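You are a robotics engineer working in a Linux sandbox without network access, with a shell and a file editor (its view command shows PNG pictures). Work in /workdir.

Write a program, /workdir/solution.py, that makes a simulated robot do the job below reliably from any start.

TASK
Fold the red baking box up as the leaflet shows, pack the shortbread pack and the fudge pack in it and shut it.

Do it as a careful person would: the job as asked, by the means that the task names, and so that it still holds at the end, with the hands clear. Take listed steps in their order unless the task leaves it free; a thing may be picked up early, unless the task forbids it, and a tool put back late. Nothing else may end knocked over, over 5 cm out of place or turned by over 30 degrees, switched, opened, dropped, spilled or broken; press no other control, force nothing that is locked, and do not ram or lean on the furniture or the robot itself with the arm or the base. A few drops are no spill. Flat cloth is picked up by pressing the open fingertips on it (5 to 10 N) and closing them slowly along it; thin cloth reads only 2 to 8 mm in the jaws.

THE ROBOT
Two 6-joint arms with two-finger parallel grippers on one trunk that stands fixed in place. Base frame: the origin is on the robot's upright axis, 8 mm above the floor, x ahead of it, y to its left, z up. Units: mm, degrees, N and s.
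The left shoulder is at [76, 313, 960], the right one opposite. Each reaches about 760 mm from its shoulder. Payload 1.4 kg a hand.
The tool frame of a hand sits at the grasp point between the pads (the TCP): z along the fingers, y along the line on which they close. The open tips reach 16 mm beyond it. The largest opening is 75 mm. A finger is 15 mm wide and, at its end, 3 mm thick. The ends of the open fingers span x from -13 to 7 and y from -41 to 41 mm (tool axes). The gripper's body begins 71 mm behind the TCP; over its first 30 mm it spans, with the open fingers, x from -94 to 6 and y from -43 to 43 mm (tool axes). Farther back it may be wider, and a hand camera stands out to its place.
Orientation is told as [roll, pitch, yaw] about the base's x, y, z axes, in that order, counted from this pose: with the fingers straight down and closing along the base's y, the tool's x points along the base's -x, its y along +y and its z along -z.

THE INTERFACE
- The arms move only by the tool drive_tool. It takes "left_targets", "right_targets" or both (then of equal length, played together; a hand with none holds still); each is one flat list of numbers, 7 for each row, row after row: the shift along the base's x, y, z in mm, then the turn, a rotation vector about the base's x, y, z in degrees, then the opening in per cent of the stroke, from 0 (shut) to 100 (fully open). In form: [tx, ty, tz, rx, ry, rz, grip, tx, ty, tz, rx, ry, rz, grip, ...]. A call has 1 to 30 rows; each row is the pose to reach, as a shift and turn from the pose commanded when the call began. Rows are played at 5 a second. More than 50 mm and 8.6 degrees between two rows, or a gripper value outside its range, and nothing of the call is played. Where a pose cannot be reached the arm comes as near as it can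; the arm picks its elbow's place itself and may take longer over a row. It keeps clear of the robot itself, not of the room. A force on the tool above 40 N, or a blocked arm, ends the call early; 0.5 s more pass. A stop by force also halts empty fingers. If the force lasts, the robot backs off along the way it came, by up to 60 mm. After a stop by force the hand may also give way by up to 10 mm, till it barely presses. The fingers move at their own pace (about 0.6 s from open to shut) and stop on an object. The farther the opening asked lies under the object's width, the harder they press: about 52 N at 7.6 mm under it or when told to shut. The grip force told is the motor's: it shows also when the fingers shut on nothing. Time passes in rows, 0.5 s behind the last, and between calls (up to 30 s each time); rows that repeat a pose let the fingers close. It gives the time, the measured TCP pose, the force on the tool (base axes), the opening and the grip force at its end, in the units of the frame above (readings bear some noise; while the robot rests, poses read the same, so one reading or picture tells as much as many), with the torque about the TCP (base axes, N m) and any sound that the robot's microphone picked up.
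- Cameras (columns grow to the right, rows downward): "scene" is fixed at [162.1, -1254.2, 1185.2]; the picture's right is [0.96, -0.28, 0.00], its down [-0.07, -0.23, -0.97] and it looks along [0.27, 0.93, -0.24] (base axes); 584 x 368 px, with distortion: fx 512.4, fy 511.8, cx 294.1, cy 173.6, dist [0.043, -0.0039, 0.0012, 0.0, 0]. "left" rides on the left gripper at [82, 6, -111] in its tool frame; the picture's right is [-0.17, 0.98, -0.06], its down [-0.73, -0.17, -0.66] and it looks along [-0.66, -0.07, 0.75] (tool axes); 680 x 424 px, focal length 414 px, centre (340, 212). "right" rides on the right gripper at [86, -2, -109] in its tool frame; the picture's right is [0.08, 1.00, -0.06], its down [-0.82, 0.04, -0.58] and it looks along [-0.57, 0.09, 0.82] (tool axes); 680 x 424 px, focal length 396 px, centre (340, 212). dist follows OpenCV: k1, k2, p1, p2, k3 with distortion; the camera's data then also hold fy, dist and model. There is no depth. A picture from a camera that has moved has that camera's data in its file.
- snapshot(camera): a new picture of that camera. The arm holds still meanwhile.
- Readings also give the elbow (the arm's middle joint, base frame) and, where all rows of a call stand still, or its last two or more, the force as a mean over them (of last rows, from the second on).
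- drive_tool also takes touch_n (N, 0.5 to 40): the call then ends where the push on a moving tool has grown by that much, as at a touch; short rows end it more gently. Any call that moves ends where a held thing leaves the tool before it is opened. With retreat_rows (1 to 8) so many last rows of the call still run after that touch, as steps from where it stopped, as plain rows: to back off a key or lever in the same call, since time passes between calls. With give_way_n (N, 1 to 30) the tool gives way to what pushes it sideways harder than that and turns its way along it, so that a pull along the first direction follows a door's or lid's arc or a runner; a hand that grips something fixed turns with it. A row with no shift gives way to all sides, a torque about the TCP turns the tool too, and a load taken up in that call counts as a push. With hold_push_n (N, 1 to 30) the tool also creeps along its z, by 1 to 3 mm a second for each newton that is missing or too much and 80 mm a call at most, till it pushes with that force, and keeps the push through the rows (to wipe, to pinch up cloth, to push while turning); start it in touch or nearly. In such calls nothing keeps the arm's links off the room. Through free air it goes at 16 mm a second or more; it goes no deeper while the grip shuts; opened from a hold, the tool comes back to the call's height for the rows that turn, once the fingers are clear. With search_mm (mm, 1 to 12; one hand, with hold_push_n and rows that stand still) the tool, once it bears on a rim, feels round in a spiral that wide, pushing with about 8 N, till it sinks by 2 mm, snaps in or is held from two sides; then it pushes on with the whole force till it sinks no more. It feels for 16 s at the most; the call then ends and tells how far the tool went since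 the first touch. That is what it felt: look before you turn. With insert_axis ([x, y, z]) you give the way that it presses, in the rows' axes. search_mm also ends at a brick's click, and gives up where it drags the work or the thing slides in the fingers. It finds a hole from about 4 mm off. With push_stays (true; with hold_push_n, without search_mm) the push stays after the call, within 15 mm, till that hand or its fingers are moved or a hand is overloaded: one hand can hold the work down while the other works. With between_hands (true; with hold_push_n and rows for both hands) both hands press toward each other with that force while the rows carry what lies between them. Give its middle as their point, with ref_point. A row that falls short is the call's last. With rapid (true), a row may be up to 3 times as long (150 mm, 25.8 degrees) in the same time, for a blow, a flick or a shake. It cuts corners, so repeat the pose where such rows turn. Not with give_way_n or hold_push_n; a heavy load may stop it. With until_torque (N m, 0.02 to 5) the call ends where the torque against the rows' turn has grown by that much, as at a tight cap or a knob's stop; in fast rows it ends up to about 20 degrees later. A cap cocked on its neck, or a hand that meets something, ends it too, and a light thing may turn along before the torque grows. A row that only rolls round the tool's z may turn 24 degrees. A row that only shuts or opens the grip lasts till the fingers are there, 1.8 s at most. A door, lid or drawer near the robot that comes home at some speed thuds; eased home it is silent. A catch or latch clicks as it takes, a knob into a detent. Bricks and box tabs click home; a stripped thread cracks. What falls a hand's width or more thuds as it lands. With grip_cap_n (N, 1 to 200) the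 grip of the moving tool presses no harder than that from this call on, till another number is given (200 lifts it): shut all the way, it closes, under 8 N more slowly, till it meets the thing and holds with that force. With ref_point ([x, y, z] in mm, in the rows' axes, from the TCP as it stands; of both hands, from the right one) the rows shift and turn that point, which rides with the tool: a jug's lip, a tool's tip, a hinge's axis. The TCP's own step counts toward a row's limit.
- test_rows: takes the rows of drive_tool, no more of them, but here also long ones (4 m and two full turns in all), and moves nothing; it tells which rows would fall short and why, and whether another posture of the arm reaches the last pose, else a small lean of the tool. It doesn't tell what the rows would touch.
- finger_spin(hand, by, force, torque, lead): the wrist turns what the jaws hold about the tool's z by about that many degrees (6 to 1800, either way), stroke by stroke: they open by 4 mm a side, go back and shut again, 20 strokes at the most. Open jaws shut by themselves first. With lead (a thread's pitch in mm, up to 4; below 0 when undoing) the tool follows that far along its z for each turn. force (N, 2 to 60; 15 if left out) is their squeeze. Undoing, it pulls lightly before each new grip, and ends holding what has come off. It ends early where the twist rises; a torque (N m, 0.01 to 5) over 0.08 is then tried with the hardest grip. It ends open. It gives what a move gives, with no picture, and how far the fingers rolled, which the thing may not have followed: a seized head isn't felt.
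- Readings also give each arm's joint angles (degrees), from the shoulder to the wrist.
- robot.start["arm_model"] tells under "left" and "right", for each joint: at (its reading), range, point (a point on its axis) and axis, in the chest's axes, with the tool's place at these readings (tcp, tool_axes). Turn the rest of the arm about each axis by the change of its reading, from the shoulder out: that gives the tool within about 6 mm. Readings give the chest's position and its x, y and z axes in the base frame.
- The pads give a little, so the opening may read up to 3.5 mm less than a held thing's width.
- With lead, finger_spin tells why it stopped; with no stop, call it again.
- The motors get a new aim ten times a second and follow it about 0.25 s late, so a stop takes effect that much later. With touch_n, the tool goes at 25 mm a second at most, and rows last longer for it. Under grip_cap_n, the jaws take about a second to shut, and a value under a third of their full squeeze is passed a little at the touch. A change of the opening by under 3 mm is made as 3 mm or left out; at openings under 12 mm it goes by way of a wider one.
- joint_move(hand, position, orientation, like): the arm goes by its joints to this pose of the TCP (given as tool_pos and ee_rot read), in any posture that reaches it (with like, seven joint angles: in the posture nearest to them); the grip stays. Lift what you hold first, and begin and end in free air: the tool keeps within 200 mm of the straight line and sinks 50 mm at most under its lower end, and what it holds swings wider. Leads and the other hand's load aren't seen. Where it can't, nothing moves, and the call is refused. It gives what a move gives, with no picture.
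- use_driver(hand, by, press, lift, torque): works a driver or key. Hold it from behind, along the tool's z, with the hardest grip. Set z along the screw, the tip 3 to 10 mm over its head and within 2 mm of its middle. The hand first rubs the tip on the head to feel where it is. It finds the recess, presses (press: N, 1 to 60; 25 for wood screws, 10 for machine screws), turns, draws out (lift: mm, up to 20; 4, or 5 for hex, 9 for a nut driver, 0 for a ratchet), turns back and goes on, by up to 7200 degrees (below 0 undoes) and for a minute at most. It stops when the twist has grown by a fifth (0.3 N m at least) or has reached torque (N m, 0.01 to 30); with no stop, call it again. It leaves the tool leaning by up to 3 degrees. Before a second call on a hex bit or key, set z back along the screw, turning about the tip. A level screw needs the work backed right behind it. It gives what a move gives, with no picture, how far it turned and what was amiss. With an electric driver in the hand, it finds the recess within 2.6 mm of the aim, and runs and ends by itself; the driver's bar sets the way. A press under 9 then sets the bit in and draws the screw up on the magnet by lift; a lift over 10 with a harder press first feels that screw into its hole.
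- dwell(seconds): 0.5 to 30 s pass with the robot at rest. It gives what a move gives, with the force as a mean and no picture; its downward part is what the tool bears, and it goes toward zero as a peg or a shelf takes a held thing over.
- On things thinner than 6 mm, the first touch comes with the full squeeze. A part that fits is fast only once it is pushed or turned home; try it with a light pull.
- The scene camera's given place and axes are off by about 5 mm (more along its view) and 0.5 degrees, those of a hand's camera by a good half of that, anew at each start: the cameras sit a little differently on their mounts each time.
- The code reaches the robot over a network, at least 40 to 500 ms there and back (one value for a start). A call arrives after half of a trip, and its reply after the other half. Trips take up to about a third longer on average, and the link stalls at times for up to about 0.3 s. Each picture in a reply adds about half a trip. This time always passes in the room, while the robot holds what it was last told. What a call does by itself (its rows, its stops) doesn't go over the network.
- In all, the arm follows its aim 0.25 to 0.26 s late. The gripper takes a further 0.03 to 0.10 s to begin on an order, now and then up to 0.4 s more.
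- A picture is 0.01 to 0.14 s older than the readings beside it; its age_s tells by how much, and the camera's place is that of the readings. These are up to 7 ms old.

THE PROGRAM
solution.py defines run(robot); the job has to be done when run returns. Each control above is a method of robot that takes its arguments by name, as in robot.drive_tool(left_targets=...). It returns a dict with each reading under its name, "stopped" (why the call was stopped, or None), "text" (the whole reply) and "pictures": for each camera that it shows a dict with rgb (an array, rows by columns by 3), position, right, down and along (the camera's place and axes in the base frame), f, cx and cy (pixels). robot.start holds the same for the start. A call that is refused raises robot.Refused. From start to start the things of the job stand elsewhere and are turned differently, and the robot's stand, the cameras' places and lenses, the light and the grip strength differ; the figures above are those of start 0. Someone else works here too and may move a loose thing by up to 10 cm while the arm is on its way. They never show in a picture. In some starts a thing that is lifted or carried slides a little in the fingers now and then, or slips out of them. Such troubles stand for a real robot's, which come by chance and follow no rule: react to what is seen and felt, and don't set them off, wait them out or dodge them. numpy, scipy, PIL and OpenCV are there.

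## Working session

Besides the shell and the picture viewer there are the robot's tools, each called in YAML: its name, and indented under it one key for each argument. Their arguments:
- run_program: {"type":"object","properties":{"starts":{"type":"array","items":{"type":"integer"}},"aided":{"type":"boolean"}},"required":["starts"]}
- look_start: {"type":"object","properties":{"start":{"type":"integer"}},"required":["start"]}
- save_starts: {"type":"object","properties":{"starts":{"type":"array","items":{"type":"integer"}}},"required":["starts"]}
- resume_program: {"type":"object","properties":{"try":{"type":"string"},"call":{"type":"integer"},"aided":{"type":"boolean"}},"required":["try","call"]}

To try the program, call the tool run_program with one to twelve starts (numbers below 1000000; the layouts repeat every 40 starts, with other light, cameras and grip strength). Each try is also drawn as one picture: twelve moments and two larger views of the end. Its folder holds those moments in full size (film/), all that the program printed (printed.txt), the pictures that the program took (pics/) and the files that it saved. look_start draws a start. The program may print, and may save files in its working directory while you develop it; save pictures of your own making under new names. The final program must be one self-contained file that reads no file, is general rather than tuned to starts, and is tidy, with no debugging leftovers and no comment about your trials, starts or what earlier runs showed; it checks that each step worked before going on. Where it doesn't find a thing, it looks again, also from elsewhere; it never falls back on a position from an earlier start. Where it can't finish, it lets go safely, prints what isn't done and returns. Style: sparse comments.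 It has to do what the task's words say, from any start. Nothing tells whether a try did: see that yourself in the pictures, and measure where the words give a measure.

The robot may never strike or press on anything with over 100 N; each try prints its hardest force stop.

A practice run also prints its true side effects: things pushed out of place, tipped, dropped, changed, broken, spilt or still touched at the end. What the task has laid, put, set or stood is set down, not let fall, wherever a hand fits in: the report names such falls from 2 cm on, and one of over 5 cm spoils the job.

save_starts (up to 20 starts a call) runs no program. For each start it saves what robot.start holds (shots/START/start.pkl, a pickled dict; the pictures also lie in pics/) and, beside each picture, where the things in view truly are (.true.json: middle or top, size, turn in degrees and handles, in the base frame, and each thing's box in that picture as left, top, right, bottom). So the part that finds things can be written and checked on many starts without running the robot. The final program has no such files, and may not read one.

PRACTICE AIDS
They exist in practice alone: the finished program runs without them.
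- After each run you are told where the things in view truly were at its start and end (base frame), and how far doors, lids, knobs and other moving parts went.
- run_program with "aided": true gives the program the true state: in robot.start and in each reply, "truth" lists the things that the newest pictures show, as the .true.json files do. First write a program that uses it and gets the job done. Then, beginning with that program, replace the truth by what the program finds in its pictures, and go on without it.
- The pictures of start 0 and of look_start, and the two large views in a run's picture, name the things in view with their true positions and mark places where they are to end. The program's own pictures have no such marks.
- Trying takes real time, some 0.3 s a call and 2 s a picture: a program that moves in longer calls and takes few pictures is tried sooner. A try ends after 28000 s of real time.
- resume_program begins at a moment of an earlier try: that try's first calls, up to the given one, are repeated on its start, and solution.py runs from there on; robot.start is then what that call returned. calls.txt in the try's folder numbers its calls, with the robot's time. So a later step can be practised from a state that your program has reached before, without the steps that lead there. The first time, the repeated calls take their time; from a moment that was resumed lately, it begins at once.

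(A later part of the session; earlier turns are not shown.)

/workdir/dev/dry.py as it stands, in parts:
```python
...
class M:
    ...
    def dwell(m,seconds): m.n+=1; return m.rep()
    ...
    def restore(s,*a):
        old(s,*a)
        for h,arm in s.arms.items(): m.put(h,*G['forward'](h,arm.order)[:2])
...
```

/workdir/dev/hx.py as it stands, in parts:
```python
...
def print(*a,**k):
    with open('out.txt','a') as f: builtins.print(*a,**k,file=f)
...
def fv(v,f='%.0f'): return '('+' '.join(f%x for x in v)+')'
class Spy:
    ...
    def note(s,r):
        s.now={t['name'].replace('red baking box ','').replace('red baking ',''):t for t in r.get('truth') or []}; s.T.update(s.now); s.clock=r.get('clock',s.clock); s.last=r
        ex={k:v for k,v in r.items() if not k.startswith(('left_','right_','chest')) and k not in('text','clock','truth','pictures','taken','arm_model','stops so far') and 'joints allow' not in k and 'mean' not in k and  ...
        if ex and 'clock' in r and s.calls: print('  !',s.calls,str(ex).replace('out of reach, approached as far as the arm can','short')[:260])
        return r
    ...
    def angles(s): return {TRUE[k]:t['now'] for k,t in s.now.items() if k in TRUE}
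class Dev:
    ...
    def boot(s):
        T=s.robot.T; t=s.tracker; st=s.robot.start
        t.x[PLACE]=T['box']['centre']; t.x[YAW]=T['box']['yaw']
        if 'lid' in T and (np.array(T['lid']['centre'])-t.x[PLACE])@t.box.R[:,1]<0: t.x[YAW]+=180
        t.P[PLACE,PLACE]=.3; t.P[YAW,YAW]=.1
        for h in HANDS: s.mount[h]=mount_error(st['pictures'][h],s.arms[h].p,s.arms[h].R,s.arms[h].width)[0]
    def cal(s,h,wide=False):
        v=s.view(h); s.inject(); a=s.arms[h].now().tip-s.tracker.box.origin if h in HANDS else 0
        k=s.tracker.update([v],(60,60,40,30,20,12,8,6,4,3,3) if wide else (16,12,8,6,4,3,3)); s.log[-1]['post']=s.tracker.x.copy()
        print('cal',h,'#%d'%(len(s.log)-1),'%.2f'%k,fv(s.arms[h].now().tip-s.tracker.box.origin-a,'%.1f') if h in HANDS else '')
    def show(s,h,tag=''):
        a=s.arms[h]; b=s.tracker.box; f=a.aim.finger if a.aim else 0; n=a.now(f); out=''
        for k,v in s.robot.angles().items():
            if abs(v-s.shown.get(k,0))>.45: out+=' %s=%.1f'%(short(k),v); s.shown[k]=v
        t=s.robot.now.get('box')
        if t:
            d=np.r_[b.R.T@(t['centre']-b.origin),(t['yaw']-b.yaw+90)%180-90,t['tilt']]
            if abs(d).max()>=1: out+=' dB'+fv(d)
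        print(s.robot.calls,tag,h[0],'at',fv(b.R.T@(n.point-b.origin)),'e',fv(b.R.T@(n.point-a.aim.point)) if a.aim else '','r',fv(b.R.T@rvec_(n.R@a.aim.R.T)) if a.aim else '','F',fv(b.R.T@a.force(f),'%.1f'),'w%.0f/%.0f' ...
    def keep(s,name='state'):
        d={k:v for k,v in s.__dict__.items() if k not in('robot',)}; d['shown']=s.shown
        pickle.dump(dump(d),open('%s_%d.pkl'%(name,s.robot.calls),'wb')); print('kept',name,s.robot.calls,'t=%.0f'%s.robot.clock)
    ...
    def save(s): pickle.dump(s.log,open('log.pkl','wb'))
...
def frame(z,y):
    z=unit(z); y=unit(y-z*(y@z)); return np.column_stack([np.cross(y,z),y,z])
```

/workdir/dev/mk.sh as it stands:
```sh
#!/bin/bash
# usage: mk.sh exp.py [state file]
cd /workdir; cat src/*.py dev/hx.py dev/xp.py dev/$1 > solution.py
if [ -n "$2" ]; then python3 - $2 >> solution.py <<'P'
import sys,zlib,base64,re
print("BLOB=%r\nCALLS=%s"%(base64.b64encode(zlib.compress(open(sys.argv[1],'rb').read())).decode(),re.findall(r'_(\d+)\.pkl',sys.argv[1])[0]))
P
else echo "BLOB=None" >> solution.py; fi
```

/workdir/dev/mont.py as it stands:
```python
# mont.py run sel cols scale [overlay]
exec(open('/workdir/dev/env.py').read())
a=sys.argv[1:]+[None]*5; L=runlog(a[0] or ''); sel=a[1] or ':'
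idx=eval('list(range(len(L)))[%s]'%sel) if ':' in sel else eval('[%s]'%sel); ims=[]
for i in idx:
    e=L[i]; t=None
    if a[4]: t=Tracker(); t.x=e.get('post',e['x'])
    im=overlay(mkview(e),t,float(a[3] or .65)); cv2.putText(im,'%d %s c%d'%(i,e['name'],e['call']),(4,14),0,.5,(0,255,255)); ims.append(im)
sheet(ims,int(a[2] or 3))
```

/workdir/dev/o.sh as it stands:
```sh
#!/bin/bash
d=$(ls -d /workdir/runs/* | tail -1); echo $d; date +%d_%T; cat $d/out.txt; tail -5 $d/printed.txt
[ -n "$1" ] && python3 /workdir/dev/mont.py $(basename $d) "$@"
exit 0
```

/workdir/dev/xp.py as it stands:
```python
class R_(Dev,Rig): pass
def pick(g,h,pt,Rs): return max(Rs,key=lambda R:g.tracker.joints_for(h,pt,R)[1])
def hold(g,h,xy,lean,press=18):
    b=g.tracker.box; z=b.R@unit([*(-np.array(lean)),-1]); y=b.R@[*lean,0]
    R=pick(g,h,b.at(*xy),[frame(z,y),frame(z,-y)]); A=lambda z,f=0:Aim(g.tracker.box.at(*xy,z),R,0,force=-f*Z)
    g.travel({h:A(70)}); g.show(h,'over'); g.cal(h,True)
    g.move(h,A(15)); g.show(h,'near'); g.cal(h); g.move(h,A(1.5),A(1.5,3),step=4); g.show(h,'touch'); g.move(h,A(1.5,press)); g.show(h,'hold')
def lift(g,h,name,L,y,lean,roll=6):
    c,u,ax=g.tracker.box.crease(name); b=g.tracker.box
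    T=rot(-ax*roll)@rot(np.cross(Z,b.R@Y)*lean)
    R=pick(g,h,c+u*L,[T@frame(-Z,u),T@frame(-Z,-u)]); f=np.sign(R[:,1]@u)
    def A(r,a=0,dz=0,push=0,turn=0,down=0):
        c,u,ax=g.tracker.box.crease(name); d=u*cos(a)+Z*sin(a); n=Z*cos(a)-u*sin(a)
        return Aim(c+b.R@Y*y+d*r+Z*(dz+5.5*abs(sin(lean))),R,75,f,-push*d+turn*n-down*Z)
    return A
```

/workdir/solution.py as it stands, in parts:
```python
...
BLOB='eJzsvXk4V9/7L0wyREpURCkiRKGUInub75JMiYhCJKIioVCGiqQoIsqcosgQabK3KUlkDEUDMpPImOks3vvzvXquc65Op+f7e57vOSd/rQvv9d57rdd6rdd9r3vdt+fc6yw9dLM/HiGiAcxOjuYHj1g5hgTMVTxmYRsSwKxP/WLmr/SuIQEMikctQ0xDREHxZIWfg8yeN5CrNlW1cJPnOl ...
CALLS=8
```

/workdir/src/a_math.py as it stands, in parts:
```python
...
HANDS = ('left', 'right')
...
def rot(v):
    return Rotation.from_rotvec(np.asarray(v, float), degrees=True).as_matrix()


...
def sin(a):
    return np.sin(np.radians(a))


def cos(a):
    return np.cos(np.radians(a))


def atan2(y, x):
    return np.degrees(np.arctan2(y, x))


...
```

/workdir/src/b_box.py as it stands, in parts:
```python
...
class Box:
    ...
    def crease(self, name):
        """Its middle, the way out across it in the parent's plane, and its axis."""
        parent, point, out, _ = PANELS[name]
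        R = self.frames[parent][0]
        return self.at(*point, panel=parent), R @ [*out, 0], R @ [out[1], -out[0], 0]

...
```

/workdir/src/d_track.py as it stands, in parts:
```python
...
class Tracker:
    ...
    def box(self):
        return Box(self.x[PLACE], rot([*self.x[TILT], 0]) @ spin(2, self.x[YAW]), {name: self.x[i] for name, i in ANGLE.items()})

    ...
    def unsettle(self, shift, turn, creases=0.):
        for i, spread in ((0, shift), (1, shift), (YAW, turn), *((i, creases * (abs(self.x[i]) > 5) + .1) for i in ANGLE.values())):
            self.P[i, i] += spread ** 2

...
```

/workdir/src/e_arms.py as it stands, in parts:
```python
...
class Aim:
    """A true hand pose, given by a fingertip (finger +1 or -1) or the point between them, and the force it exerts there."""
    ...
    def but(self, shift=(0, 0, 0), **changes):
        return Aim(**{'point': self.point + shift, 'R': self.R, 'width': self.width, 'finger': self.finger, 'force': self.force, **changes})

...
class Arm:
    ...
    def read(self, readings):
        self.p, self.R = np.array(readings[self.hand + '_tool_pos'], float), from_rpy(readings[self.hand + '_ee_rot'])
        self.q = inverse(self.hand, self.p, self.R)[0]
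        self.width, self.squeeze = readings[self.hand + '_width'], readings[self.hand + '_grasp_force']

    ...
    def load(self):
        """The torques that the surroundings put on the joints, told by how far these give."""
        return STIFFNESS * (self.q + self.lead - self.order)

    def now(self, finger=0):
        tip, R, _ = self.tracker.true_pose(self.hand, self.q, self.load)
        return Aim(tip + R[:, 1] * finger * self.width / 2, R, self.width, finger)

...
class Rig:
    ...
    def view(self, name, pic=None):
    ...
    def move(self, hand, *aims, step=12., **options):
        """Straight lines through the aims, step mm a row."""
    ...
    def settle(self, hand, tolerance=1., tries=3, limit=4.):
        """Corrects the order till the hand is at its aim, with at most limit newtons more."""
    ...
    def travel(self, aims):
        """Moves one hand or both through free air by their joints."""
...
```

```bash
cd /workdir/dev; cat > x1.py <<'E'
def run(robot):
    g=R_(Spy(robot)); g.boot()
    try:
        h='right'; L=47.7; name='right side'; bb=10
        def B(a=0,dz=0,press=0,open_=0,shift=0):
            b=g.tracker.box; c,u,ax=b.crease(name)
            r,z=bb+L*cos(a)+1.5*sin(a),L*sin(a)-1.5*cos(a)-1.5
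            return Aim(c-50*b.R[:,1]-u*(bb-shift)+Z*(1.5+dz),rot(ax*atan2(z,r))@frame(-Z,-u),np.hypot(r,z)+open_,1,-press*Z)
        g.travel({h:B(dz=70,open_=5)}); g.cal(h,True)
        g.move(h,B(dz=14,open_=5)); g.cal(h); g.keep()
        for cap,press in((8,24),(12,24),(16,24),(20,24),(16,24)):
            print('---',cap,press)
            g.move(h,B(-1,open_=5),B(-1,open_=5,press=6),step=4); g.show(h,'land')
            g.move(h,B(-1,open_=5,press=press)); g.move(h,B(-1,open_=-8,press=press),grip_cap_n=cap); g.show(h,'squeeze')
            out=[]
            for a in range(3,46,3):
                if not g.move(h,B(a,press=press,open_=-8).but(width=48),step=3): break
                n=g.arms[h].now(1); t=g.robot.angles().get(name,-1); p=n.point-g.tracker.box.origin; pa=g.arms[h].now(-1).point-n.point
                out.append('%.1f:x%.1f,z%.1f,w%.1f/%.0f'%(t,p[0],pa[2]-L*sin(t),n.width,g.arms[h].squeeze))
                if n.width<51: break
            print(*out)
            a=g.arms[h].aim; g.move(h,a.but(width=66),grip_cap_n=200); g.move(h,a.but(width=66,force=0*Z),B(dz=14,open_=5)); g.show(h,'off'); g.tracker.unsettle(2,1); g.cal(h)
            if g.shown.get(name,0)>9: break
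        g.keep()
    finally: g.save()
E
./mk.sh x1.py; python3 dry.py 11
```

```text
calls 33 rows 133
```

run_program:
  starts: [11]
  aided: true

```text
start 11: the program crashed; ended at 74 s after 62 calls; force stops 1, the hardest at 40 N; side effects: baking box is still touched; picture: runs/030_start11/film.png
truly, at the start (base frame, mm): red baking box middle [349.0, -44.0, 743.0], turned 1.0 degrees; shortbread pack middle [352.0, -476.0, 751.0], turned 47.0 degrees; red baking box inside top [349.0, -42.0, 744.0], turned 1.0 degrees; fudge pack middle [570.0, 185.0, 751.0], turned 167.0 degrees; red baking box inner wall middle [352.0, -214.0, 743.0], turned to 0.0 degrees (shut 90.0, open 0.0); red baking box wall top middle [351.0, -187.0, 743.0], turned to -0.0 degrees (shut 90.0, open 0.0); red baking box front wall middle [351.0, -160.0, 743.0], turned to -0.0 degrees (shut 90.0, open 0.0); red baking box left front ear middle [241.0, -163.0, 743.0], turned to -0.0 degrees (shut 90.0, open 0.0); red baking box lid flap middle [343.0, 288.0, 743.0], turned to 0.0 degrees (shut 90.0, open 0.0); red baking box right front ear middle [462.0, -160.0, 743.0], turned to -0.0 degrees (shut 90.0, open 0.0); red baking box left side middle [238.0, -46.0, 743.0], turned to 0.0 degrees (shut 90.0, open 0.0); red baking box left lid wing middle [244.0, 184.0, 743.0], turned to 0.0 degrees (shut 90.0, open 0.0); red baking box lid middle [345.0, 182.0, 743.0], turned to 0.0 degrees (shut 90.0, open 0.0); red baking box right side middle [460.0, -42.0, 743.0], turned to 0.0 degrees (shut 90.0, open 0.0); red baking box right lid wing middle [446.0, 187.0, 743.0], turned to 0.0 degrees (shut 90.0, open 0.0); leaflet middle [650.0, -171.0, 874.0],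 turned -89.0 degrees
truly, at the end (base frame, mm): red baking box middle [350.0, -44.0, 743.0], turned 1.0 degrees; shortbread pack middle [352.0, -476.0, 751.0], turned 47.0 degrees; red baking box inside top [350.0, -42.0, 745.0], turned 1.0 degrees; fudge pack middle [570.0, 185.0, 751.0], turned 167.0 degrees; red baking box right side middle [461.0, -42.0, 747.0], turned to 9.8 degrees (shut 90.0, open 0.0); red baking box right front ear middle [463.0, -159.0, 747.0], turned to 0.0 degrees (shut 90.0, open 0.0); red baking box front wall middle [353.0, -160.0, 743.0], turned to 0.0 degrees (shut 90.0, open 0.0); red baking box wall top middle [353.0, -187.0, 743.0], turned to -0.0 degrees (shut 90.0, open 0.0); red baking box inner wall middle [354.0, -214.0, 743.0], turned to -0.0 degrees (shut 90.0, open 0.0); red baking box right back ear middle [458.0, 73.0, 747.0], turned to 0.0 degrees (shut 90.0, open 0.0); red baking box back wall middle [348.0, 72.0, 743.0], turned to 0.0 degrees (shut 90.0, open 0.0); leaflet middle [650.0, -171.0, 874.0], turned -89.0 degrees; red baking box left side middle [240.0, -46.0, 743.0], turned to 0.0 degrees (shut 90.0, open 0.0); red baking box left front ear middle [242.0, -163.0, 743.0], turned to 0.0 degrees (shut 90.0, open 0.0); red baking box lid flap middle [344.0, 288.0, 743.0], turned to 0.0 degrees (shut 90.0, open 0.0); red baking box left back ear middle [238.0, 69.0, 743.0], turned to 0.0 degrees (shut 90.0, open 0.0)
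truly, parts that move: red baking box inner wall turns from 90 (shut) to 0 (open) degrees: 0 at the start, 0 to 0 on the way, -0 at the end; red baking box wall top turns from 90 (shut) to 0 (open) degrees: -0 at the start, -0 to -0 on the way, -0 at the end; red baking box front wall turns from 90 (shut) to 0 (open) degrees: -0 at the start, -0 to 0.1 on the way, 0 at the end; red baking box left front ear turns from 90 (shut) to 0 (open) degrees: -0 at the start, -0 to -0 on the way, 0 at the end; red baking box lid flap turns from 90 (shut) to 0 (open) degrees: 0 at the start, 0 to 0 on the way, 0 at the end; red baking box right front ear turns from 90 (shut) to 0 (open) degrees: -0 at the start, -0 to -0 on the way, 0 at the end; red baking box left side turns from 90 (shut) to 0 (open) degrees: 0 at the start, 0 to 0 on the way, 0 at the end; red baking box left lid wing turns from 90 (shut) to 0 (open) degrees: 0 at the start, 0 to 0 on the way, 0 at the end
Traceback (most recent call last):
  File "solution.py", line 731, in run
    a=g.arms[h].aim; g.move(h,a.but(width=66),grip_cap_n=200); g.move(h,a.but(width=66,force=0*Z),B(dz=14,open_=5)); g.show(h,'off'); g.tracker.unsettle(2,1); g.cal(h)
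                              ^^^^^
AttributeError: 'NoneType' object has no attribute 'but'
```

```bash
/workdir/dev/o.sh
```

```text
/workdir/runs/030_start11
04_13:35:36
cal right #0 0.98 (1.8 10.4 -0.8)
cal right #1 0.99 (-1.2 1.3 -1.1)
kept state 5 t=8
--- 8 24
6 land r at (77 -48 5) e (1 2 3) r (0 0 -0) F (0.0 -0.3 -7.9) w63/0 
8 squeeze r at (77 -49 5) e (1 1 3) r (0 -1 -0) F (-0.4 0.2 -24.7) w56/12 
3.5:x77.4,z-2.5,w55.7/11 6.0:x77.6,z-2.6,w55.7/10 9.3:x78.0,z-2.5,w55.4/9 12.1:x78.3,z-2.4,w55.2/8 0.0:x78.7,z8.8,w49.9/0
15 off r at (76 -50 16) e (-0 -0 1) r (0 -0 0) F (-0.0 0.0 0.0) w63/0 
cal right #2 0.98 (-1.2 0.2 -0.4)
--- 12 24
17 land r at (77 -49 3) e (1 1 2) r (-0 -0 -0) F (-0.2 -0.1 -7.0) w62/0 
19 squeeze r at (78 -49 5) e (2 1 3) r (-0 -1 -0) F (-0.3 0.1 -25.3) w54/15 
3.9:x79.3,z-2.5,w53.8/14 6.6:x79.8,z-2.5,w53.6/13 9.2:x80.1,z-2.5,w53.6/13 11.7:x80.1,z-2.4,w53.6/12 13.9:x79.4,z-2.0,w53.4/12 0.1:x80.4,z10.2,w47.1/0
27 off r at (74 -51 16) e (-2 -1 1) r (-0 0 0) F (0.1 0.1 0.6) w63/0 
cal right #3 0.99 (-0.9 0.2 -0.1)
--- 16 24
29 land r at (76 -49 4) e (-0 1 2) r (0 -0 -0) F (-0.1 -0.1 -6.5) w63/0 
31 squeeze r at (79 -49 4) e (2 1 3) r (0 -1 -0) F (-0.3 0.2 -24.0) w53/15  RS=0.5 dB(1 0 0 -0 0)
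4.1:x79.4,z-2.7,w53.4/14 6.6:x79.9,z-2.8,w53.1/13 9.2:x79.9,z-2.7,w53.1/13 12.3:x80.3,z-2.5,w52.9/15 14.8:x80.7,z-2.5,w52.7/15 17.3:x79.9,z-2.6,w52.7/13 20.0:x79.6,z-2.6,w52.4/13 4.9:x85.4,z11.1,w47.1/0
41 off r at (74 -51 16) e (-2 -1 0) r (-0 0 -0) F (0.2 0.1 0.4) w63/0  RS=4.9
cal right #4 0.99 (0.2 -0.1 0.0)
--- 20 24
43 land r at (81 -47 3) e (4 3 1) r (0 -1 -0) F (-0.5 -0.2 -6.4) w63/0 
45 squeeze r at (79 -46 4) e (3 4 2) r (1 -1 0) F (-0.2 0.0 -23.4) w53/15  dB(1 0 0 -0 0)
8.8:x80.6,z-6.6,w52.4/20 11.5:x80.9,z-6.5,w52.4/20 11.6:x83.1,z-4.2,w49.9/8
50 off r at (73 -52 13) e (-4 -2 -3) r (-1 0 0) F (0.2 0.4 1.6) w63/0  RS=6.6
cal right #5 0.97 (-0.3 0.2 -0.0)
--- 16 24
52 land r at (77 -49 4) e (0 1 2) r (-0 -0 -0) F (-0.1 -0.1 -6.7) w62/0 
54 squeeze r at (78 -48 4) e (2 2 2) r (0 -1 0) F (-0.3 0.1 -23.8) w53/15 
  ! 62 {'stopped': 'stopped in row 1 (right hand): the force on the tool passed its limit at 40 N (the readings are from after the stop); the commanded pose is now the measured one', 'stopped in row 1 (right hand)': 'the force on the tool passed its limit at 40 N (th
10.4:x79.6,z-8.1,w52.7/13 13.2:x80.0,z-8.1,w52.4/13 15.9:x80.4,z-8.0,w52.4/16 18.6:x80.6,z-7.9,w52.2/15 21.3:x80.4,z-8.0,w52.0/13 24.1:x80.3,z-8.0,w52.0/13 27.2:x80.2,z-7.9,w51.5/15
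  File "solution.py", line 731, in run
    a=g.arms[h].aim; g.move(h,a.but(width=66),grip_cap_n=200); g.move(h,a.but(width=66,force=0*Z),B(dz=14,open_=5)); g.show(h,'off'); g.tracker.unsettle(2,1); g.cal(h)
                              ^^^^^
AttributeError: 'NoneType' object has no attribute 'but'
```

```bash
cd /workdir/dev; cat >> xp.py <<'E'
def pinch(g,h,name,L,y,f,lean=0,top=22,cap=15,press=20,bb=10):
    def B(a=0,dz=0,press=0,open_=0,push=0):
        b=g.tracker.box; c,u,ax=b.crease(name)
        r,z=bb+L*cos(a)+1.5*sin(a),L*sin(a)-1.5*cos(a)-1.5
        return Aim(c+y*b.R[:,1]-u*bb+Z*(1.5+dz),rot(ax*atan2(z,r))@rot(np.cross(Z,b.R[:,1])*lean)@frame(-Z,f*u),np.hypot(r,z)+open_,-f,-press*Z-push*u)
    g.travel({h:B(dz=70,open_=5)}); g.cal(h,True)
    g.move(h,B(dz=14,open_=5)); g.cal(h)
    g.move(h,B(-1,open_=5),B(-1,open_=5,press=6),B(-1,open_=5,press=press,push=3),step=4); g.show(h,'land')
    g.move(h,B(-1,open_=-8,press=press,push=3),grip_cap_n=cap); g.show(h,'squeeze')
    g.move(h,B(top,open_=-8,press=press,push=3),step=3); g.show(h,'roll')
    g.move(h,B(top,open_=8,press=press/2),grip_cap_n=200); g.move(h,B(dz=20,open_=10)); g.show(h,'off')
E
cat > x1.py <<'E'
def run(robot):
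    g=R_(Spy(robot)); g.boot()
    try:
        h='right'; L=47.7; name='right side'; f=-1
        pinch(g,h,name,L,-50,f); g.keep()
        hold(g,'left',(-20,65),(0,.7),20)
        def A(r,a=0,dz=0,roll=3,push=0,turn=0,down=0,w=75):
            b=g.tracker.box; c,u,ax=b.crease(name); d=u*cos(a)+Z*sin(a); n=Z*cos(a)-u*sin(a)
            return Aim(c-50*b.R[:,1]+d*r-1.5*n+Z*dz,rot(-ax*roll)@rot(b.R[:,0]*np.interp(a,[20,60],[5,25]))@frame(-Z,f*u),w,f,-push*d+turn*n-down*Z)
        for top in(35,):
            s=g.shown[name]; d=L*sin(s)
            g.move(h,A(L+4,s,dz=-d),A(L+4,s,dz=-d,down=2),A(L,s,dz=-d,push=6,down=2),step=4); g.show(h,'bite')
            for a in range(15,top+1,10):
                g.move(h,*[A(L,k,dz=-d,push=6,turn=min(3.,(k-s)/5)) for k in(a-5,a)],step=4); g.show(h,'a%d'%a)
            g.move(h,A(L+8,top-10),step=6); g.show(h,'off'); g.keep()
        s=g.shown[name]; d=L*sin(s)-1.5
        if s<6: return
        g.move(h,A(L+6,s,dz=-d),A(L,s,dz=-d,push=5),step=4); g.show(h,'bite')
        P=lambda k:A(L,k,dz=-np.interp(k,[60,90],[d,12]),push=np.interp(k,[30,65],[5,0]),turn=min(3.,(k-s)/5)) if k<87 else A(L-12,k,turn=4)
        for a in(30,45,60,75,90):
            g.move(h,*[P(k) for k in(a-10,a-5,a)],step=4); g.show(h,'a%d'%a); g.settle(h,2,1); g.show(h,' s')
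        g.keep()
        for top in(90,105,120,135,150,165):
            g.move(h,*[P(k) for k in range(max(90,top-45),top+1,5)],step=4); g.settle(h); g.show(h,'top%d'%top); g.view(h); g.arms[h].extra*=0
            g.move(h,*[A(L-12,k) for k in range(top-15,89,-15)],A(L-12,90).but(32*X),step=8); g.show(h,'back'); g.view(h)
        g.robot.dwell(seconds=20); g.show(h,'dwell'); g.view('scene'); g.view('left')
        g.keep()
    finally: g.save()
E
./mk.sh x1.py
```

```text
(no output)
```

run_program:
  starts: [11]
  aided: true

```text
start 11: the program ran to its end; ended at 33 s after 21 calls; force stops 0; side effects: baking box is still touched; picture: runs/031_start11/film.png
truly, at the start (base frame, mm): red baking box middle [349.0, -44.0, 743.0], turned 1.0 degrees; shortbread pack middle [352.0, -476.0, 751.0], turned 47.0 degrees; red baking box inside top [349.0, -42.0, 744.0], turned 1.0 degrees; fudge pack middle [570.0, 185.0, 751.0], turned 167.0 degrees; red baking box inner wall middle [352.0, -214.0, 743.0], turned to 0.0 degrees (shut 90.0, open 0.0); red baking box wall top middle [351.0, -187.0, 743.0], turned to -0.0 degrees (shut 90.0, open 0.0); red baking box front wall middle [351.0, -160.0, 743.0], turned to -0.0 degrees (shut 90.0, open 0.0); red baking box left front ear middle [241.0, -163.0, 743.0], turned to -0.0 degrees (shut 90.0, open 0.0); red baking box lid flap middle [343.0, 288.0, 743.0], turned to 0.0 degrees (shut 90.0, open 0.0); red baking box right front ear middle [462.0, -160.0, 743.0], turned to -0.0 degrees (shut 90.0, open 0.0); red baking box left side middle [238.0, -46.0, 743.0], turned to 0.0 degrees (shut 90.0, open 0.0); red baking box left lid wing middle [244.0, 184.0, 743.0], turned to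 0.0 degrees (shut 90.0, open 0.0); red baking box lid middle [345.0, 182.0, 743.0], turned to 0.0 degrees (shut 90.0, open 0.0); red baking box right side middle [460.0, -42.0, 743.0], turned to 0.0 degrees (shut 90.0, open 0.0); red baking box right lid wing middle [446.0, 187.0, 743.0], turned to 0.0 degrees (shut 90.0, open 0.0); leaflet middle [650.0, -171.0, 874.0], turned -89.0 degrees
truly, at the end (base frame, mm): red baking box middle [339.0, -48.0, 743.0], turned -4.0 degrees; shortbread pack middle [352.0, -476.0, 751.0], turned 47.0 degrees; red baking box inside top [339.0, -46.0, 744.0], turned -4.0 degrees; fudge pack middle [570.0, 185.0, 751.0], turned 167.0 degrees; red baking box back wall middle [347.0, 68.0, 743.0], turned to 0.0 degrees (shut 90.0, open 0.0); red baking box right side middle [450.0, -55.0, 745.0], turned to 5.4 degrees (shut 90.0, open 0.0); red baking box right front ear middle [442.0, -172.0, 745.0], turned to 0.0 degrees (shut 90.0, open 0.0); red baking box left back ear middle [237.0, 74.0, 743.0], turned to 0.0 degrees (shut 90.0, open 0.0); red baking box left side middle [229.0, -41.0, 743.0], turned to 0.0 degrees (shut 90.0, open 0.0); red baking box right back ear middle [457.0, 60.0, 745.0], turned to 0.0 degrees (shut 90.0, open 0.0); red baking box front wall middle [332.0, -164.0, 743.0], turned to 0.0 degrees (shut 90.0, open 0.0); red baking box lid middle [354.0, 178.0, 743.0], turned to -0.0 degrees (shut 90.0, open 0.0); red baking box wall top middle [330.0, -191.0, 743.0], turned to -0.0 degrees (shut 90.0, open 0.0); red baking box left lid wing middle [254.0, 188.0, 743.0], turned to 0.0 degrees (shut 90.0, open 0.0); red baking box inner wall middle [328.0, -218.0, 743.0], turned to -0.0 degrees (shut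 90.0, open 0.0); red baking box right lid wing middle [455.0, 174.0, 743.0], turned to 0.0 degrees (shut 90.0, open 0.0)
truly, parts that move: red baking box inner wall turns from 90 (shut) to 0 (open) degrees: 0 at the start, 0 to 0 on the way, -0 at the end; red baking box wall top turns from 90 (shut) to 0 (open) degrees: -0 at the start, -0 to -0 on the way, -0 at the end; red baking box front wall turns from 90 (shut) to 0 (open) degrees: -0 at the start, -0 to -0 on the way, 0 at the end; red baking box left front ear turns from 90 (shut) to 0 (open) degrees: -0 at the start, -0 to -0 on the way, 0 at the end; red baking box lid flap turns from 90 (shut) to 0 (open) degrees: 0 at the start, 0 to 0 on the way, 0 at the end; red baking box right front ear turns from 90 (shut) to 0 (open) degrees: -0 at the start, -0 to -0 on the way, 0 at the end; red baking box left side turns from 90 (shut) to 0 (open) degrees: 0 at the start, 0 to 0 on the way, 0 at the end; red baking box left lid wing turns from 90 (shut) to 0 (open) degrees: 0 at the start, 0 to 0 on the way, 0 at the end
```

```bash
/workdir/dev/o.sh
```

```text
/workdir/runs/031_start11
04_13:37:03
cal right #0 0.98 (1.8 10.4 -0.8)
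cal right #1 0.99 (-1.1 1.2 -1.4)
6 land r at (77 -49 5) e (0 1 4) r (-0 0 -0) F (-3.1 -0.1 -22.4) w63/0 
7 squeeze r at (79 -47 5) e (3 3 3) r (0 -1 0) F (-3.4 -0.1 -21.3) w53/14 
8 roll r at (79 -49 4) e (2 1 2) r (1 -1 0) F (-3.6 0.2 -19.5) w52/12  RS=20.7
10 off r at (76 -50 22) e (-0 0 0) r (-0 0 0) F (0.0 0.0 -0.8) w67/0  RS=4.6
kept state 10 t=17
11 over l at (-21 65 67) e (-1 0 -3) r (0 0 0) F (0.1 0.3 0.4) w0/36 
cal left #2 0.98 (1.5 -0.5 0.8)
13 near l at (-23 66 12) e (-3 1 -3) r (0 1 0) F (0.2 0.8 1.1) w0/36 
cal left #3 0.97 (-0.1 0.1 -0.1)
15 touch l at (-21 66 3) e (-1 1 1) r (-0 -0 -0) F (-0.1 -0.4 -3.6) w0/35 
16 hold l at (-23 62 5) e (-3 -3 4) r (-1 1 -1) F (0.5 0.2 -21.1) w0/35 
17 bite r at (133 -49 1) e (-1 1 2) r (0 -0 0) F (-5.9 -0.2 -3.4) w74/2  dB(-1 0 0 0 0)
18 a15 r at (132 -49 4) e (-1 1 -4) r (0 -0 -0) F (-6.6 -0.1 1.4) w74/4  RS=7.7 dB(-1 0 0 0 0)
19 a25 r at (124 -57 8) e (-6 -7 -7) r (-2 1 -0) F (-6.6 1.0 1.3) w74/3  RS=13.2 dB(-6 -2 0 -3 0)
20 a35 r at (118 -63 10) e (-8 -13 -12) r (-3 2 -1) F (-6.9 1.6 2.5) w74/4  RS=16.2 dB(-10 -4 0 -5 0)
21 off r at (141 -47 23) e (3 3 1) r (-0 -1 -0) F (-0.1 -0.1 -1.3) w73/0  RS=5.4 dB(-10 -4 0 -5 0)
kept state 21 t=33
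```

```bash
cd /workdir/dev; python3 - <<'E'
s=open('xp.py').read()
s=s[:s.index('def pinch')]+'''def pinch(g,h,name,L,y,f,lean=0,top=22,cap=15,press=20,bb=10,s=0):
    def B(a=0,dz=0,press=0,open_=0,push=0):
        b=g.tracker.box; c,u,ax=b.crease(name)
        r,z=bb+L*cos(a)+1.5*sin(a),L*sin(a)-L*sin(s)-1.5*cos(a)-1.5
        return Aim(c+y*b.R[:,1]-u*bb+Z*(1.5+dz),rot(ax*atan2(z,r))@rot(np.cross(Z,b.R[:,1])*lean)@frame(-Z,f*u),min(75,np.hypot(r,z)+open_),-f,-press*Z-push*u)
    if not s:
        g.travel({h:B(dz=70,open_=5)}); g.cal(h,True)
        g.move(h,B(dz=14,open_=5)); g.cal(h)
    g.move(h,B(s-1,dz=12,open_=5),B(s-1,open_=5),B(s-1,open_=5,press=6),B(s-1,open_=5,press=press,push=3),step=4); g.show(h,'land')
    g.move(h,B(s-1,open_=-8,press=press,push=3),grip_cap_n=cap); g.show(h,'squeeze')
    g.move(h,B(top,open_=-8,press=press,push=3),step=3); g.show(h,'roll')
    g.move(h,B(top,open_=8,press=press/2),grip_cap_n=200); g.move(h,B(s,dz=20,open_=10)); g.show(h,'off')
'''
open('xp.py','w').write(s)
E
cat > x1.py <<'E'
def run(robot):
    g=R_(Spy(robot)); g.restore(BLOB,CALLS)
    try:
        h='right'; L=47.7; name='right side'; f=-1
        pinch(g,h,name,L,-50,f,top=42,cap=10,bb=20,s=4.6); g.keep()
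        hold(g,'left',(-60,30),(-.2,.8),24)
        def A(r,a=0,dz=0,roll=3,push=0,turn=0,down=0,w=40):
            b=g.tracker.box; c,u,ax=b.crease(name); d=u*cos(a)+Z*sin(a); n=Z*cos(a)-u*sin(a)
            return Aim(c-25*b.R[:,1]+d*r-1.5*n+Z*dz,rot(-ax*roll)@rot(b.R[:,0]*np.interp(a,[20,60],[15,30]))@frame(-Z,f*u),w,f,-push*d+turn*n-down*Z)
        s=g.shown[name]; d=L*sin(s)-3
        if s<6: return
        g.move(h,A(L+6,s,dz=0)); g.cal(h)
        g.move(h,A(L+6,s,dz=-d),A(L,s,dz=-d,push=3),step=4); g.show(h,'bite')
        P=lambda k:A(L,k,dz=-np.interp(k,[60,90],[d,10]),push=np.interp(k,[30,65],[3,0]),turn=min(3.,(k-s)/5)) if k<87 else A(L-10,k,turn=4)
        for a in(30,45,60,75,90):
            g.move(h,*[P(k) for k in(a-10,a-5,a)],step=4); g.show(h,'a%d'%a); g.settle(h,2,1); g.show(h,' s')
        g.keep()
        for top in(90,105,120,135,150,165):
            g.move(h,*[P(k) for k in range(max(90,top-45),top+1,5)],step=4); g.settle(h); g.show(h,'top%d'%top); g.view(h); g.arms[h].extra*=0
            g.move(h,*[A(L-10,k) for k in range(top-15,89,-15)],A(L-12,90).but(36*X-8*Z),step=8); g.show(h,'back'); g.tracker.unsettle(3,2); g.cal(h)
        g.robot.dwell(seconds=20); g.show(h,'dwell'); g.view('scene'); g.view('left')
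        g.keep()
    finally: g.save()
E
./mk.sh x1.py /workdir/runs/031_start11/state_10.pkl
```

```text
(no output)
```

resume_program:
  try: "031_start11"
  call: 10
  aided: true

```text
start 11: the program ran to its end; ended at 128 s after 68 calls; force stops 1, the hardest at 40 N; side effects: none; picture: runs/032_start11/film.png
truly, at the start (base frame, mm): red baking box middle [349.0, -44.0, 743.0], turned 1.0 degrees; shortbread pack middle [352.0, -476.0, 751.0], turned 47.0 degrees; red baking box inside top [349.0, -42.0, 744.0], turned 1.0 degrees; fudge pack middle [570.0, 185.0, 751.0], turned 167.0 degrees; red baking box inner wall middle [352.0, -214.0, 743.0], turned to 0.0 degrees (shut 90.0, open 0.0); red baking box wall top middle [351.0, -187.0, 743.0], turned to -0.0 degrees (shut 90.0, open 0.0); red baking box front wall middle [351.0, -160.0, 743.0], turned to -0.0 degrees (shut 90.0, open 0.0); red baking box left front ear middle [241.0, -163.0, 743.0], turned to -0.0 degrees (shut 90.0, open 0.0); red baking box lid flap middle [343.0, 288.0, 743.0], turned to 0.0 degrees (shut 90.0, open 0.0); red baking box right front ear middle [462.0, -160.0, 743.0], turned to -0.0 degrees (shut 90.0, open 0.0); red baking box left side middle [238.0, -46.0, 743.0], turned to 0.0 degrees (shut 90.0, open 0.0); red baking box left lid wing middle [244.0, 184.0, 743.0], turned to 0.0 degrees (shut 90.0, open 0.0); red baking box lid middle [345.0, 182.0, 743.0], turned to 0.0 degrees (shut 90.0, open 0.0); red baking box right side middle [460.0, -42.0, 743.0], turned to 0.0 degrees (shut 90.0, open 0.0); red baking box right lid wing middle [446.0, 187.0, 743.0], turned to 0.0 degrees (shut 90.0, open 0.0); leaflet middle [650.0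, -171.0, 874.0], turned -89.0 degrees
truly, at the end (base frame, mm): red baking box middle [337.0, -20.0, 743.0], turned -3.0 degrees; shortbread pack middle [352.0, -476.0, 751.0], turned 47.0 degrees; red baking box inside top [337.0, -18.0, 745.0], turned -3.0 degrees; fudge pack middle [570.0, 185.0, 751.0], turned 167.0 degrees; red baking box right side middle [447.0, -25.0, 745.0], turned to 5.4 degrees (shut 90.0, open 0.0); red baking box left side middle [226.0, -15.0, 743.0], turned to 0.0 degrees (shut 90.0, open 0.0); red baking box right front ear middle [442.0, -142.0, 745.0], turned to 0.0 degrees (shut 90.0, open 0.0); red baking box left back ear middle [231.0, 100.0, 743.0], turned to 0.0 degrees (shut 90.0, open 0.0); red baking box back wall middle [342.0, 96.0, 743.0], turned to 0.0 degrees (shut 90.0, open 0.0); red baking box front wall middle [332.0, -135.0, 743.0], turned to 0.1 degrees (shut 90.0, open 0.0); red baking box wall top middle [330.0, -163.0, 743.0], turned to -0.0 degrees (shut 90.0, open 0.0); red baking box right back ear middle [452.0, 90.0, 745.0], turned to 0.0 degrees (shut 90.0, open 0.0); red baking box inner wall middle [329.0, -190.0, 743.0], turned to -0.0 degrees (shut 90.0, open 0.0); red baking box lid middle [347.0, 206.0, 743.0], turned to -0.0 degrees (shut 90.0, open 0.0); red baking box left lid wing middle [246.0, 214.0, 743.0], turned to 0.0 degrees (shut 90.0, open 0.0); leaflet middle [650.0, -171.0, 874.0], turned -89.0 degrees
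truly, parts that move: red baking box inner wall turns from 90 (shut) to 0 (open) degrees: 0 at the start, 0 to 0 on the way, -0 at the end; red baking box wall top turns from 90 (shut) to 0 (open) degrees: -0 at the start, -0 to -0 on the way, -0 at the end; red baking box front wall turns from 90 (shut) to 0 (open) degrees: -0 at the start, -0 to 0.1 on the way, 0.1 at the end; red baking box left front ear turns from 90 (shut) to 0 (open) degrees: -0 at the start, -0 to -0 on the way, 0 at the end; red baking box lid flap turns from 90 (shut) to 0 (open) degrees: 0 at the start, 0 to 0 on the way, 0 at the end; red baking box right front ear turns from 90 (shut) to 0 (open) degrees: -0 at the start, -0 to -0 on the way, 0 at the end; red baking box left side turns from 90 (shut) to 0 (open) degrees: 0 at the start, 0 to 0 on the way, 0 at the end; red baking box left lid wing turns from 90 (shut) to 0 (open) degrees: 0 at the start, 0 to 0 on the way, 0 at the end
```

```bash
/workdir/dev/o.sh
```

```text
/workdir/runs/032_start11
04_13:39:01
11 land r at (64 -49 4) e (-3 1 3) r (-1 -0 -1) F (-3.3 -0.1 -21.6) w73/0 
12 squeeze r at (66 -49 5) e (-0 1 3) r (0 -1 -1) F (-3.6 0.1 -20.3) w66/12  RS=6.0
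  ! 13 {'stopped': 'stopped in row 8 (right hand): the force on the tool passed its limit at 40 N (the readings are from after the stop); the commanded pose is now the measured one', 'stopped in row 8 (right hand)': 'the force on the tool passed its limit at 40 N (th
13 roll r at (98 -51 10) e  r  F (0.1 -0.3 -1.6) w61/0  RS=7.1 dB(-1 1 0 -0 0)
15 off r at (63 -49 20) e (-3 1 -1) r (0 1 -0) F (0.8 -0.3 0.4) w72/0  dB(-2 1 0 -0 0)
kept state 15 t=26
16 over l at (-61 33 67) e (-1 3 -3) r (0 0 0) F (0.0 -1.0 -0.8) w0/40  dB(-2 1 0 -0 0)
cal left #0 0.97 (3.1 -1.5 2.1)
  ! 18 {'left hand short': "row 5 (row 5: the arm would meet the robot's body; short by 11.0 mm and 0.0 degrees)"}
18 near l at (-63 32 23) e  r  F (-0.1 2.0 2.1) w0/40  dB(-2 1 0 -0 0)
cal left #1 0.96 (0.1 -0.1 0.2)
  ! 20 {'left hand short': "row 1 (row 1: the arm would meet the robot's body; short by 9.0 mm and 1.0 degrees)"}
20 touch l at (-62 31 24) e  r  F (-0.1 -0.7 -1.3) w0/40  dB(-2 1 0 0 0)
  ! 21 {'left hand short': "row 1 (row 1: the arm would meet the robot's body; short by 29.0 mm and 5.0 degrees)"}
21 hold l at (-62 32 23) e  r  F (-0.1 -0.7 -1.3) w0/40  dB(-2 1 0 0 0)
cal right #2 0.37 (-1.3 -0.3 -1.2)
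24 bite r at (124 -25 3) e (-10 0 2) r (-0 2 0) F (-1.6 0.0 -2.1) w40/1  RS=2.2 back=0.7 dB(0 11 3 1 2)
25 a30 r at (86 -28 8) e (-42 -3 -12) r (-1 9 0) F (0.6 -0.4 1.8) w40/0  RS=5.3 back=-0.0 dB(-19 21 0 -4 0)
26  s r at (129 -24 22) e (0 1 2) r (0 0 0) F (0.8 -0.5 0.2) w40/0  dB(-19 21 0 -4 0)
27 a45 r at (127 -25 32) e (6 -0 2) r (0 -1 0) F (0.5 -0.7 0.8) w40/0  dB(-19 21 0 -4 0)
28  s r at (122 -26 31) e (1 -1 1) r (-0 -0 -0) F (0.5 -0.4 0.7) w40/0  dB(-19 21 0 -4 0)
29 a60 r at (118 -25 40) e (6 -0 3) r (-0 -1 -0) F (0.6 -0.3 0.2) w40/0  dB(-19 21 0 -4 0)
30  s r at (109 -24 37) e (-3 1 -1) r (0 0 0) F (0.6 -0.8 1.2) w40/0  dB(-19 21 0 -4 0)
31 a75 r at (100 -25 38) e (0 -0 -1) r (0 0 -0) F (0.5 -0.4 -0.5) w40/0  dB(-19 21 0 -4 0)
31  s r at (100 -25 38) e (0 -0 -1) r (0 0 -0) F (0.5 -0.4 -0.5) w40/0  dB(-19 21 0 -4 0)
32 a90 r at (76 -27 30) e (-12 -2 -8) r (-1 2 -0) F (0.1 -0.9 1.6) w40/0  dB(-19 21 0 -4 0)
33  s r at (88 -24 39) e (0 1 1) r (0 0 0) F (0.4 -0.6 0.5) w40/0  dB(-19 21 0 -4 0)
kept state 33 t=49
37 top90 r at (90 -26 38) e (2 -1 1) r (-0 -0 0) F (0.3 -0.9 0.8) w40/0  dB(-19 21 0 -4 0)
39 back r at (114 -23 25) e (-10 3 -3) r (1 2 1) F (1.1 -0.5 -1.3) w40/0  dB(-19 21 0 -4 0)
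cal right #4 0.40 (2.3 -2.3 -0.8)
44 top105 r at (75 -27 34) e (-3 -2 -3) r (-0 0 -0) F (0.4 -0.5 0.2) w40/0  dB(-17 19 0 -3 0)
46 back r at (118 -24 24) e (-6 1 -4) r (0 1 1) F (0.7 -0.3 -0.7) w40/0  dB(-17 19 0 -3 0)
cal right #6 0.53 (9.1 -3.5 -0.1)
51 top120 r at (69 -25 34) e (-0 -0 0) r (-0 0 -0) F (0.7 -0.6 0.2) w40/0  dB(-9 15 -0 -1 0)
53 back r at (119 -23 24) e (-5 1 -4) r (0 1 1) F (0.4 -0.5 0.4) w40/0  dB(-9 15 -0 -1 0)
cal right #8 0.69 (5.3 -9.0 1.0)
58 top135 r at (60 -24 27) e (-1 1 -1) r (-0 0 0) F (0.7 -0.7 0.7) w40/0  dB(-4 7 -0 -0 0)
60 back r at (118 -23 24) e (-6 0 -4) r (-0 1 1) F (0.3 -0.5 1.1) w40/0  dB(-4 7 -0 -0 0)
cal right #10 0.93 (4.4 -4.4 1.2)
65 top150 r at (55 -25 19) e (0 0 -1) r (0 -0 -0) F (0.4 -0.7 -0.4) w40/0  dB(3 4 0 0 0)
67 back r at (119 -22 23) e (-5 1 -5) r (0 1 1) F (0.4 -0.6 0.8) w40/0  dB(3 4 0 0 0)
cal right #12 0.95 (-2.7 -2.7 0.9)
72 top165 r at (50 -26 9) e (-1 -1 -2) r (-0 -0 0) F (0.6 -0.4 -1.7) w40/0  dB(5 4 0 0 0)
74 back r at (118 -22 24) e (-6 1 -4) r (0 1 1) F (0.6 -0.4 0.2) w40/0  dB(5 4 0 0 0)
cal right #14 0.95 (-4.0 -2.2 0.5)
76 dwell r at (114 -26 24) e (-6 1 -3) r (0 1 1) F (0.6 -0.5 0.2) w40/0  dB(1 1 0 -0 0)
kept state 78 t=127
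```

```bash
cd /workdir/dev; cat > t.py <<'E'
exec(open('env.py').read())
for f in sorted(glob.glob('../runs/*/kp.pkl')):
  for h in HANDS:
    D=pickle.load(open(f,'rb'))
    print(f[8:19],h,' '.join(fv(r[h+'_contact_force']) for tag,cmd,r in D[:12]+D[16:24]))
E
python3 t.py; ls ../runs/032_start11 ../runs/032_start11/film; grep -v "drive_tool$\|snapshot$" ../runs/032_start11/calls.txt | head
```

```text
024_start11 left (2 1 1) (0 0 2) (4 -0 -2) (-4 3 0) (1 -0 1) (-4 1 0) (5 -3 -2) (-4 1 0) (3 -2 -1) (4 -2 -1) (-6 1 -0) (-1 -1 2) (-4 3 29) (-3 1 22) (-0 -6 26) (2 2 25) (-3 -4 28) (-2 1 30) (2 2 26) (3 -1 28)
024_start11 right (-3 -2 2) (-5 -4 0) (5 3 -2) (-2 -1 -1) (-5 -4 0) (4 2 -1) (1 1 -0) (-2 0 0) (-2 -2 0) (3 2 -0) (-4 -2 0) (-6 -4 -1) (-3 -1 22) (-3 -1 12) (-2 -10 20) (3 1 21) (-2 -9 20) (-0 0 20) (2 3 19) (4 -1 22)
024_start21 left (4 0 -0) (2 -2 1) (4 0 -1) (-3 1 1) (1 -0 1) (-6 3 0) (2 0 -1) (-4 -0 1) (4 -1 -1) (3 1 -1) (-3 0 -0) (-0 -1 1) (-4 1 34) (-2 1 28) (-1 -7 34) (0 3 32) (-3 -4 35) (-1 0 34) (1 4 31) (3 -0 34)
024_start21 right (-4 -3 -0) (-6 -5 -0) (5 5 -2) (-0 1 -0) (-8 -8 0) (4 4 -1) (-1 -1 -0) (-5 -6 1) (2 1 -2) (7 5 -2) (-10 -6 0) (-8 -7 -1) (-4 -5 13) (-4 -4 9) (1 -6 14) (6 1 12) (-2 -7 11) (-6 -6 13) (4 2 12) (6 -3 15)
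../runs/032_start11:
calls.txt
film
film.png
log.pkl
out.txt
pics
printed.txt
solution.py
state_15.pkl
state_33.pkl
state_78.pkl

../runs/032_start11/film:
00_0s.png
01_12s.png
02_26s.png
03_32s.png
04_44s.png
05_58s.png
06_68s.png
07_83s.png
08_94s.png
09_100s.png
10_127s.png
11_128s.png
76 127.3 s dwell
```

View /workdir/runs/030_start11/film.png

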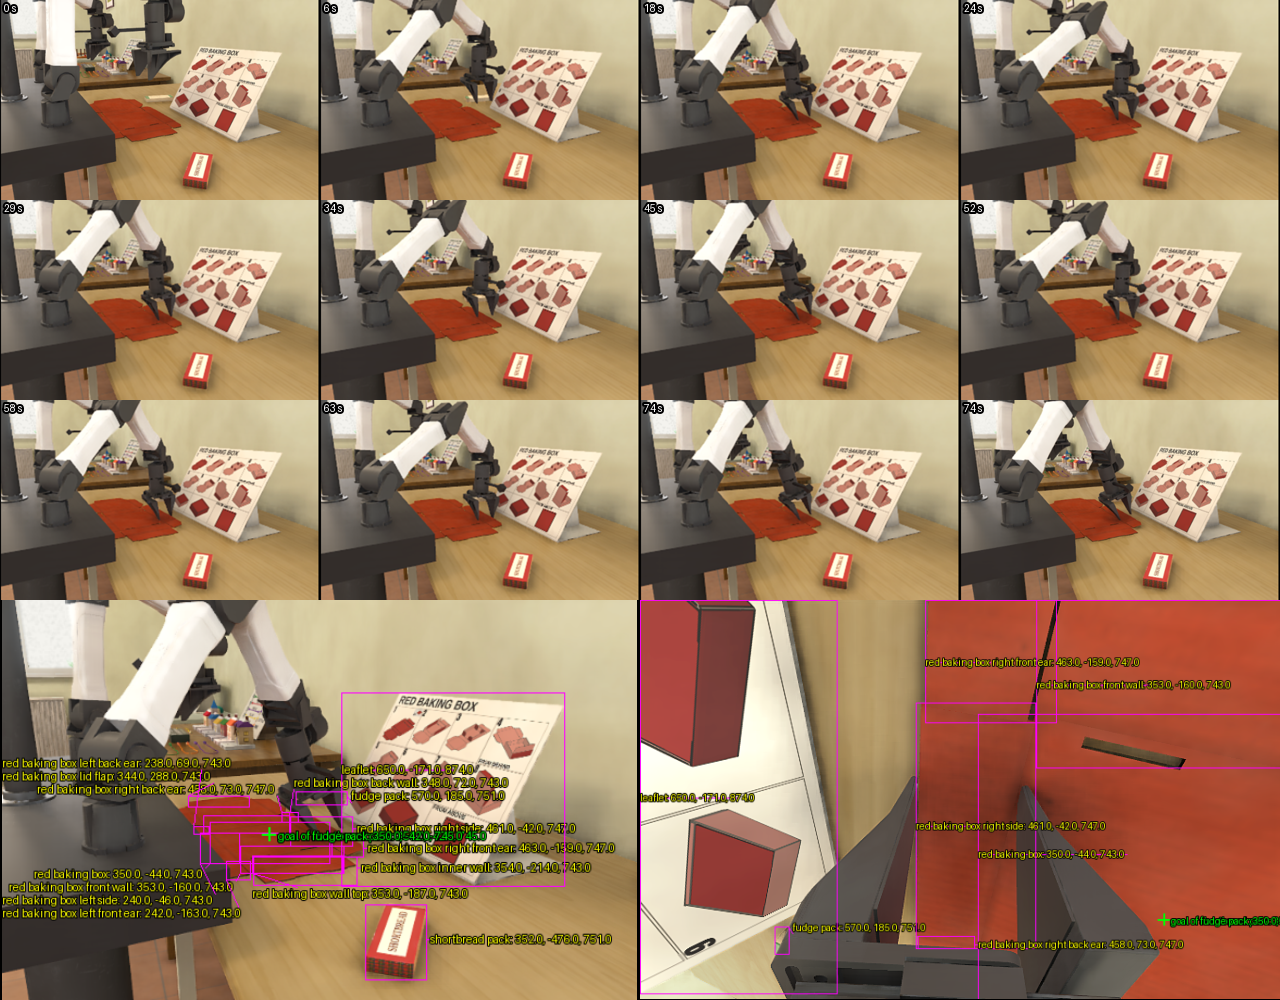

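```bash
cd /workdir/dev; python3 - <<'E'
s=open('hx.py').read()
s=s.replace("s.clock=r.get('clock',s.clock); s.last=r","s.clock=r.get('clock',s.clock); s.last=r if 'clock' in r else getattr(s,'last',r)")
s=s.replace("'w%.0f/%.0f'%(a.width,a.squeeze),out)","'|%.0f'%np.linalg.norm(s.robot.last.get(h+'_contact_force',0)),'w%.0f/%.0f'%(a.width,a.squeeze),out)")
s=s.replace("print('  !',s.calls,str(ex)","print('  !',s.calls,str(r['stopped'][:90] if r.get('stopped') else ex)")
open('hx.py','w').write(s)
s=open('xp.py').read()
s=s.replace("    g.move(h,B(top,open_=-8,press=press,push=3),step=3); g.show(h,'roll')\n","    for a in (np.linspace(s,top,9)[1:] if s else [top]):\n        ok=g.move(h,B(a,open_=-8,press=press,push=3),step=3); g.show(h,'roll%d'%a)\n        if not ok: print(g.robot.last['text'][:900]); break\n")
open('xp.py','w').write(s)
s=open('x1.py').read()
s=s.replace("s=4.6)","s=4.6,press=15)").replace("(-60,30),(-.2,.8),24)","(-30,35),(0,.8),24); assert g.arms['left'].aim")
open('x1.py','w').write(s)
E
./mk.sh x1.py /workdir/runs/031_start11/state_10.pkl
```

```text
(no output)
```

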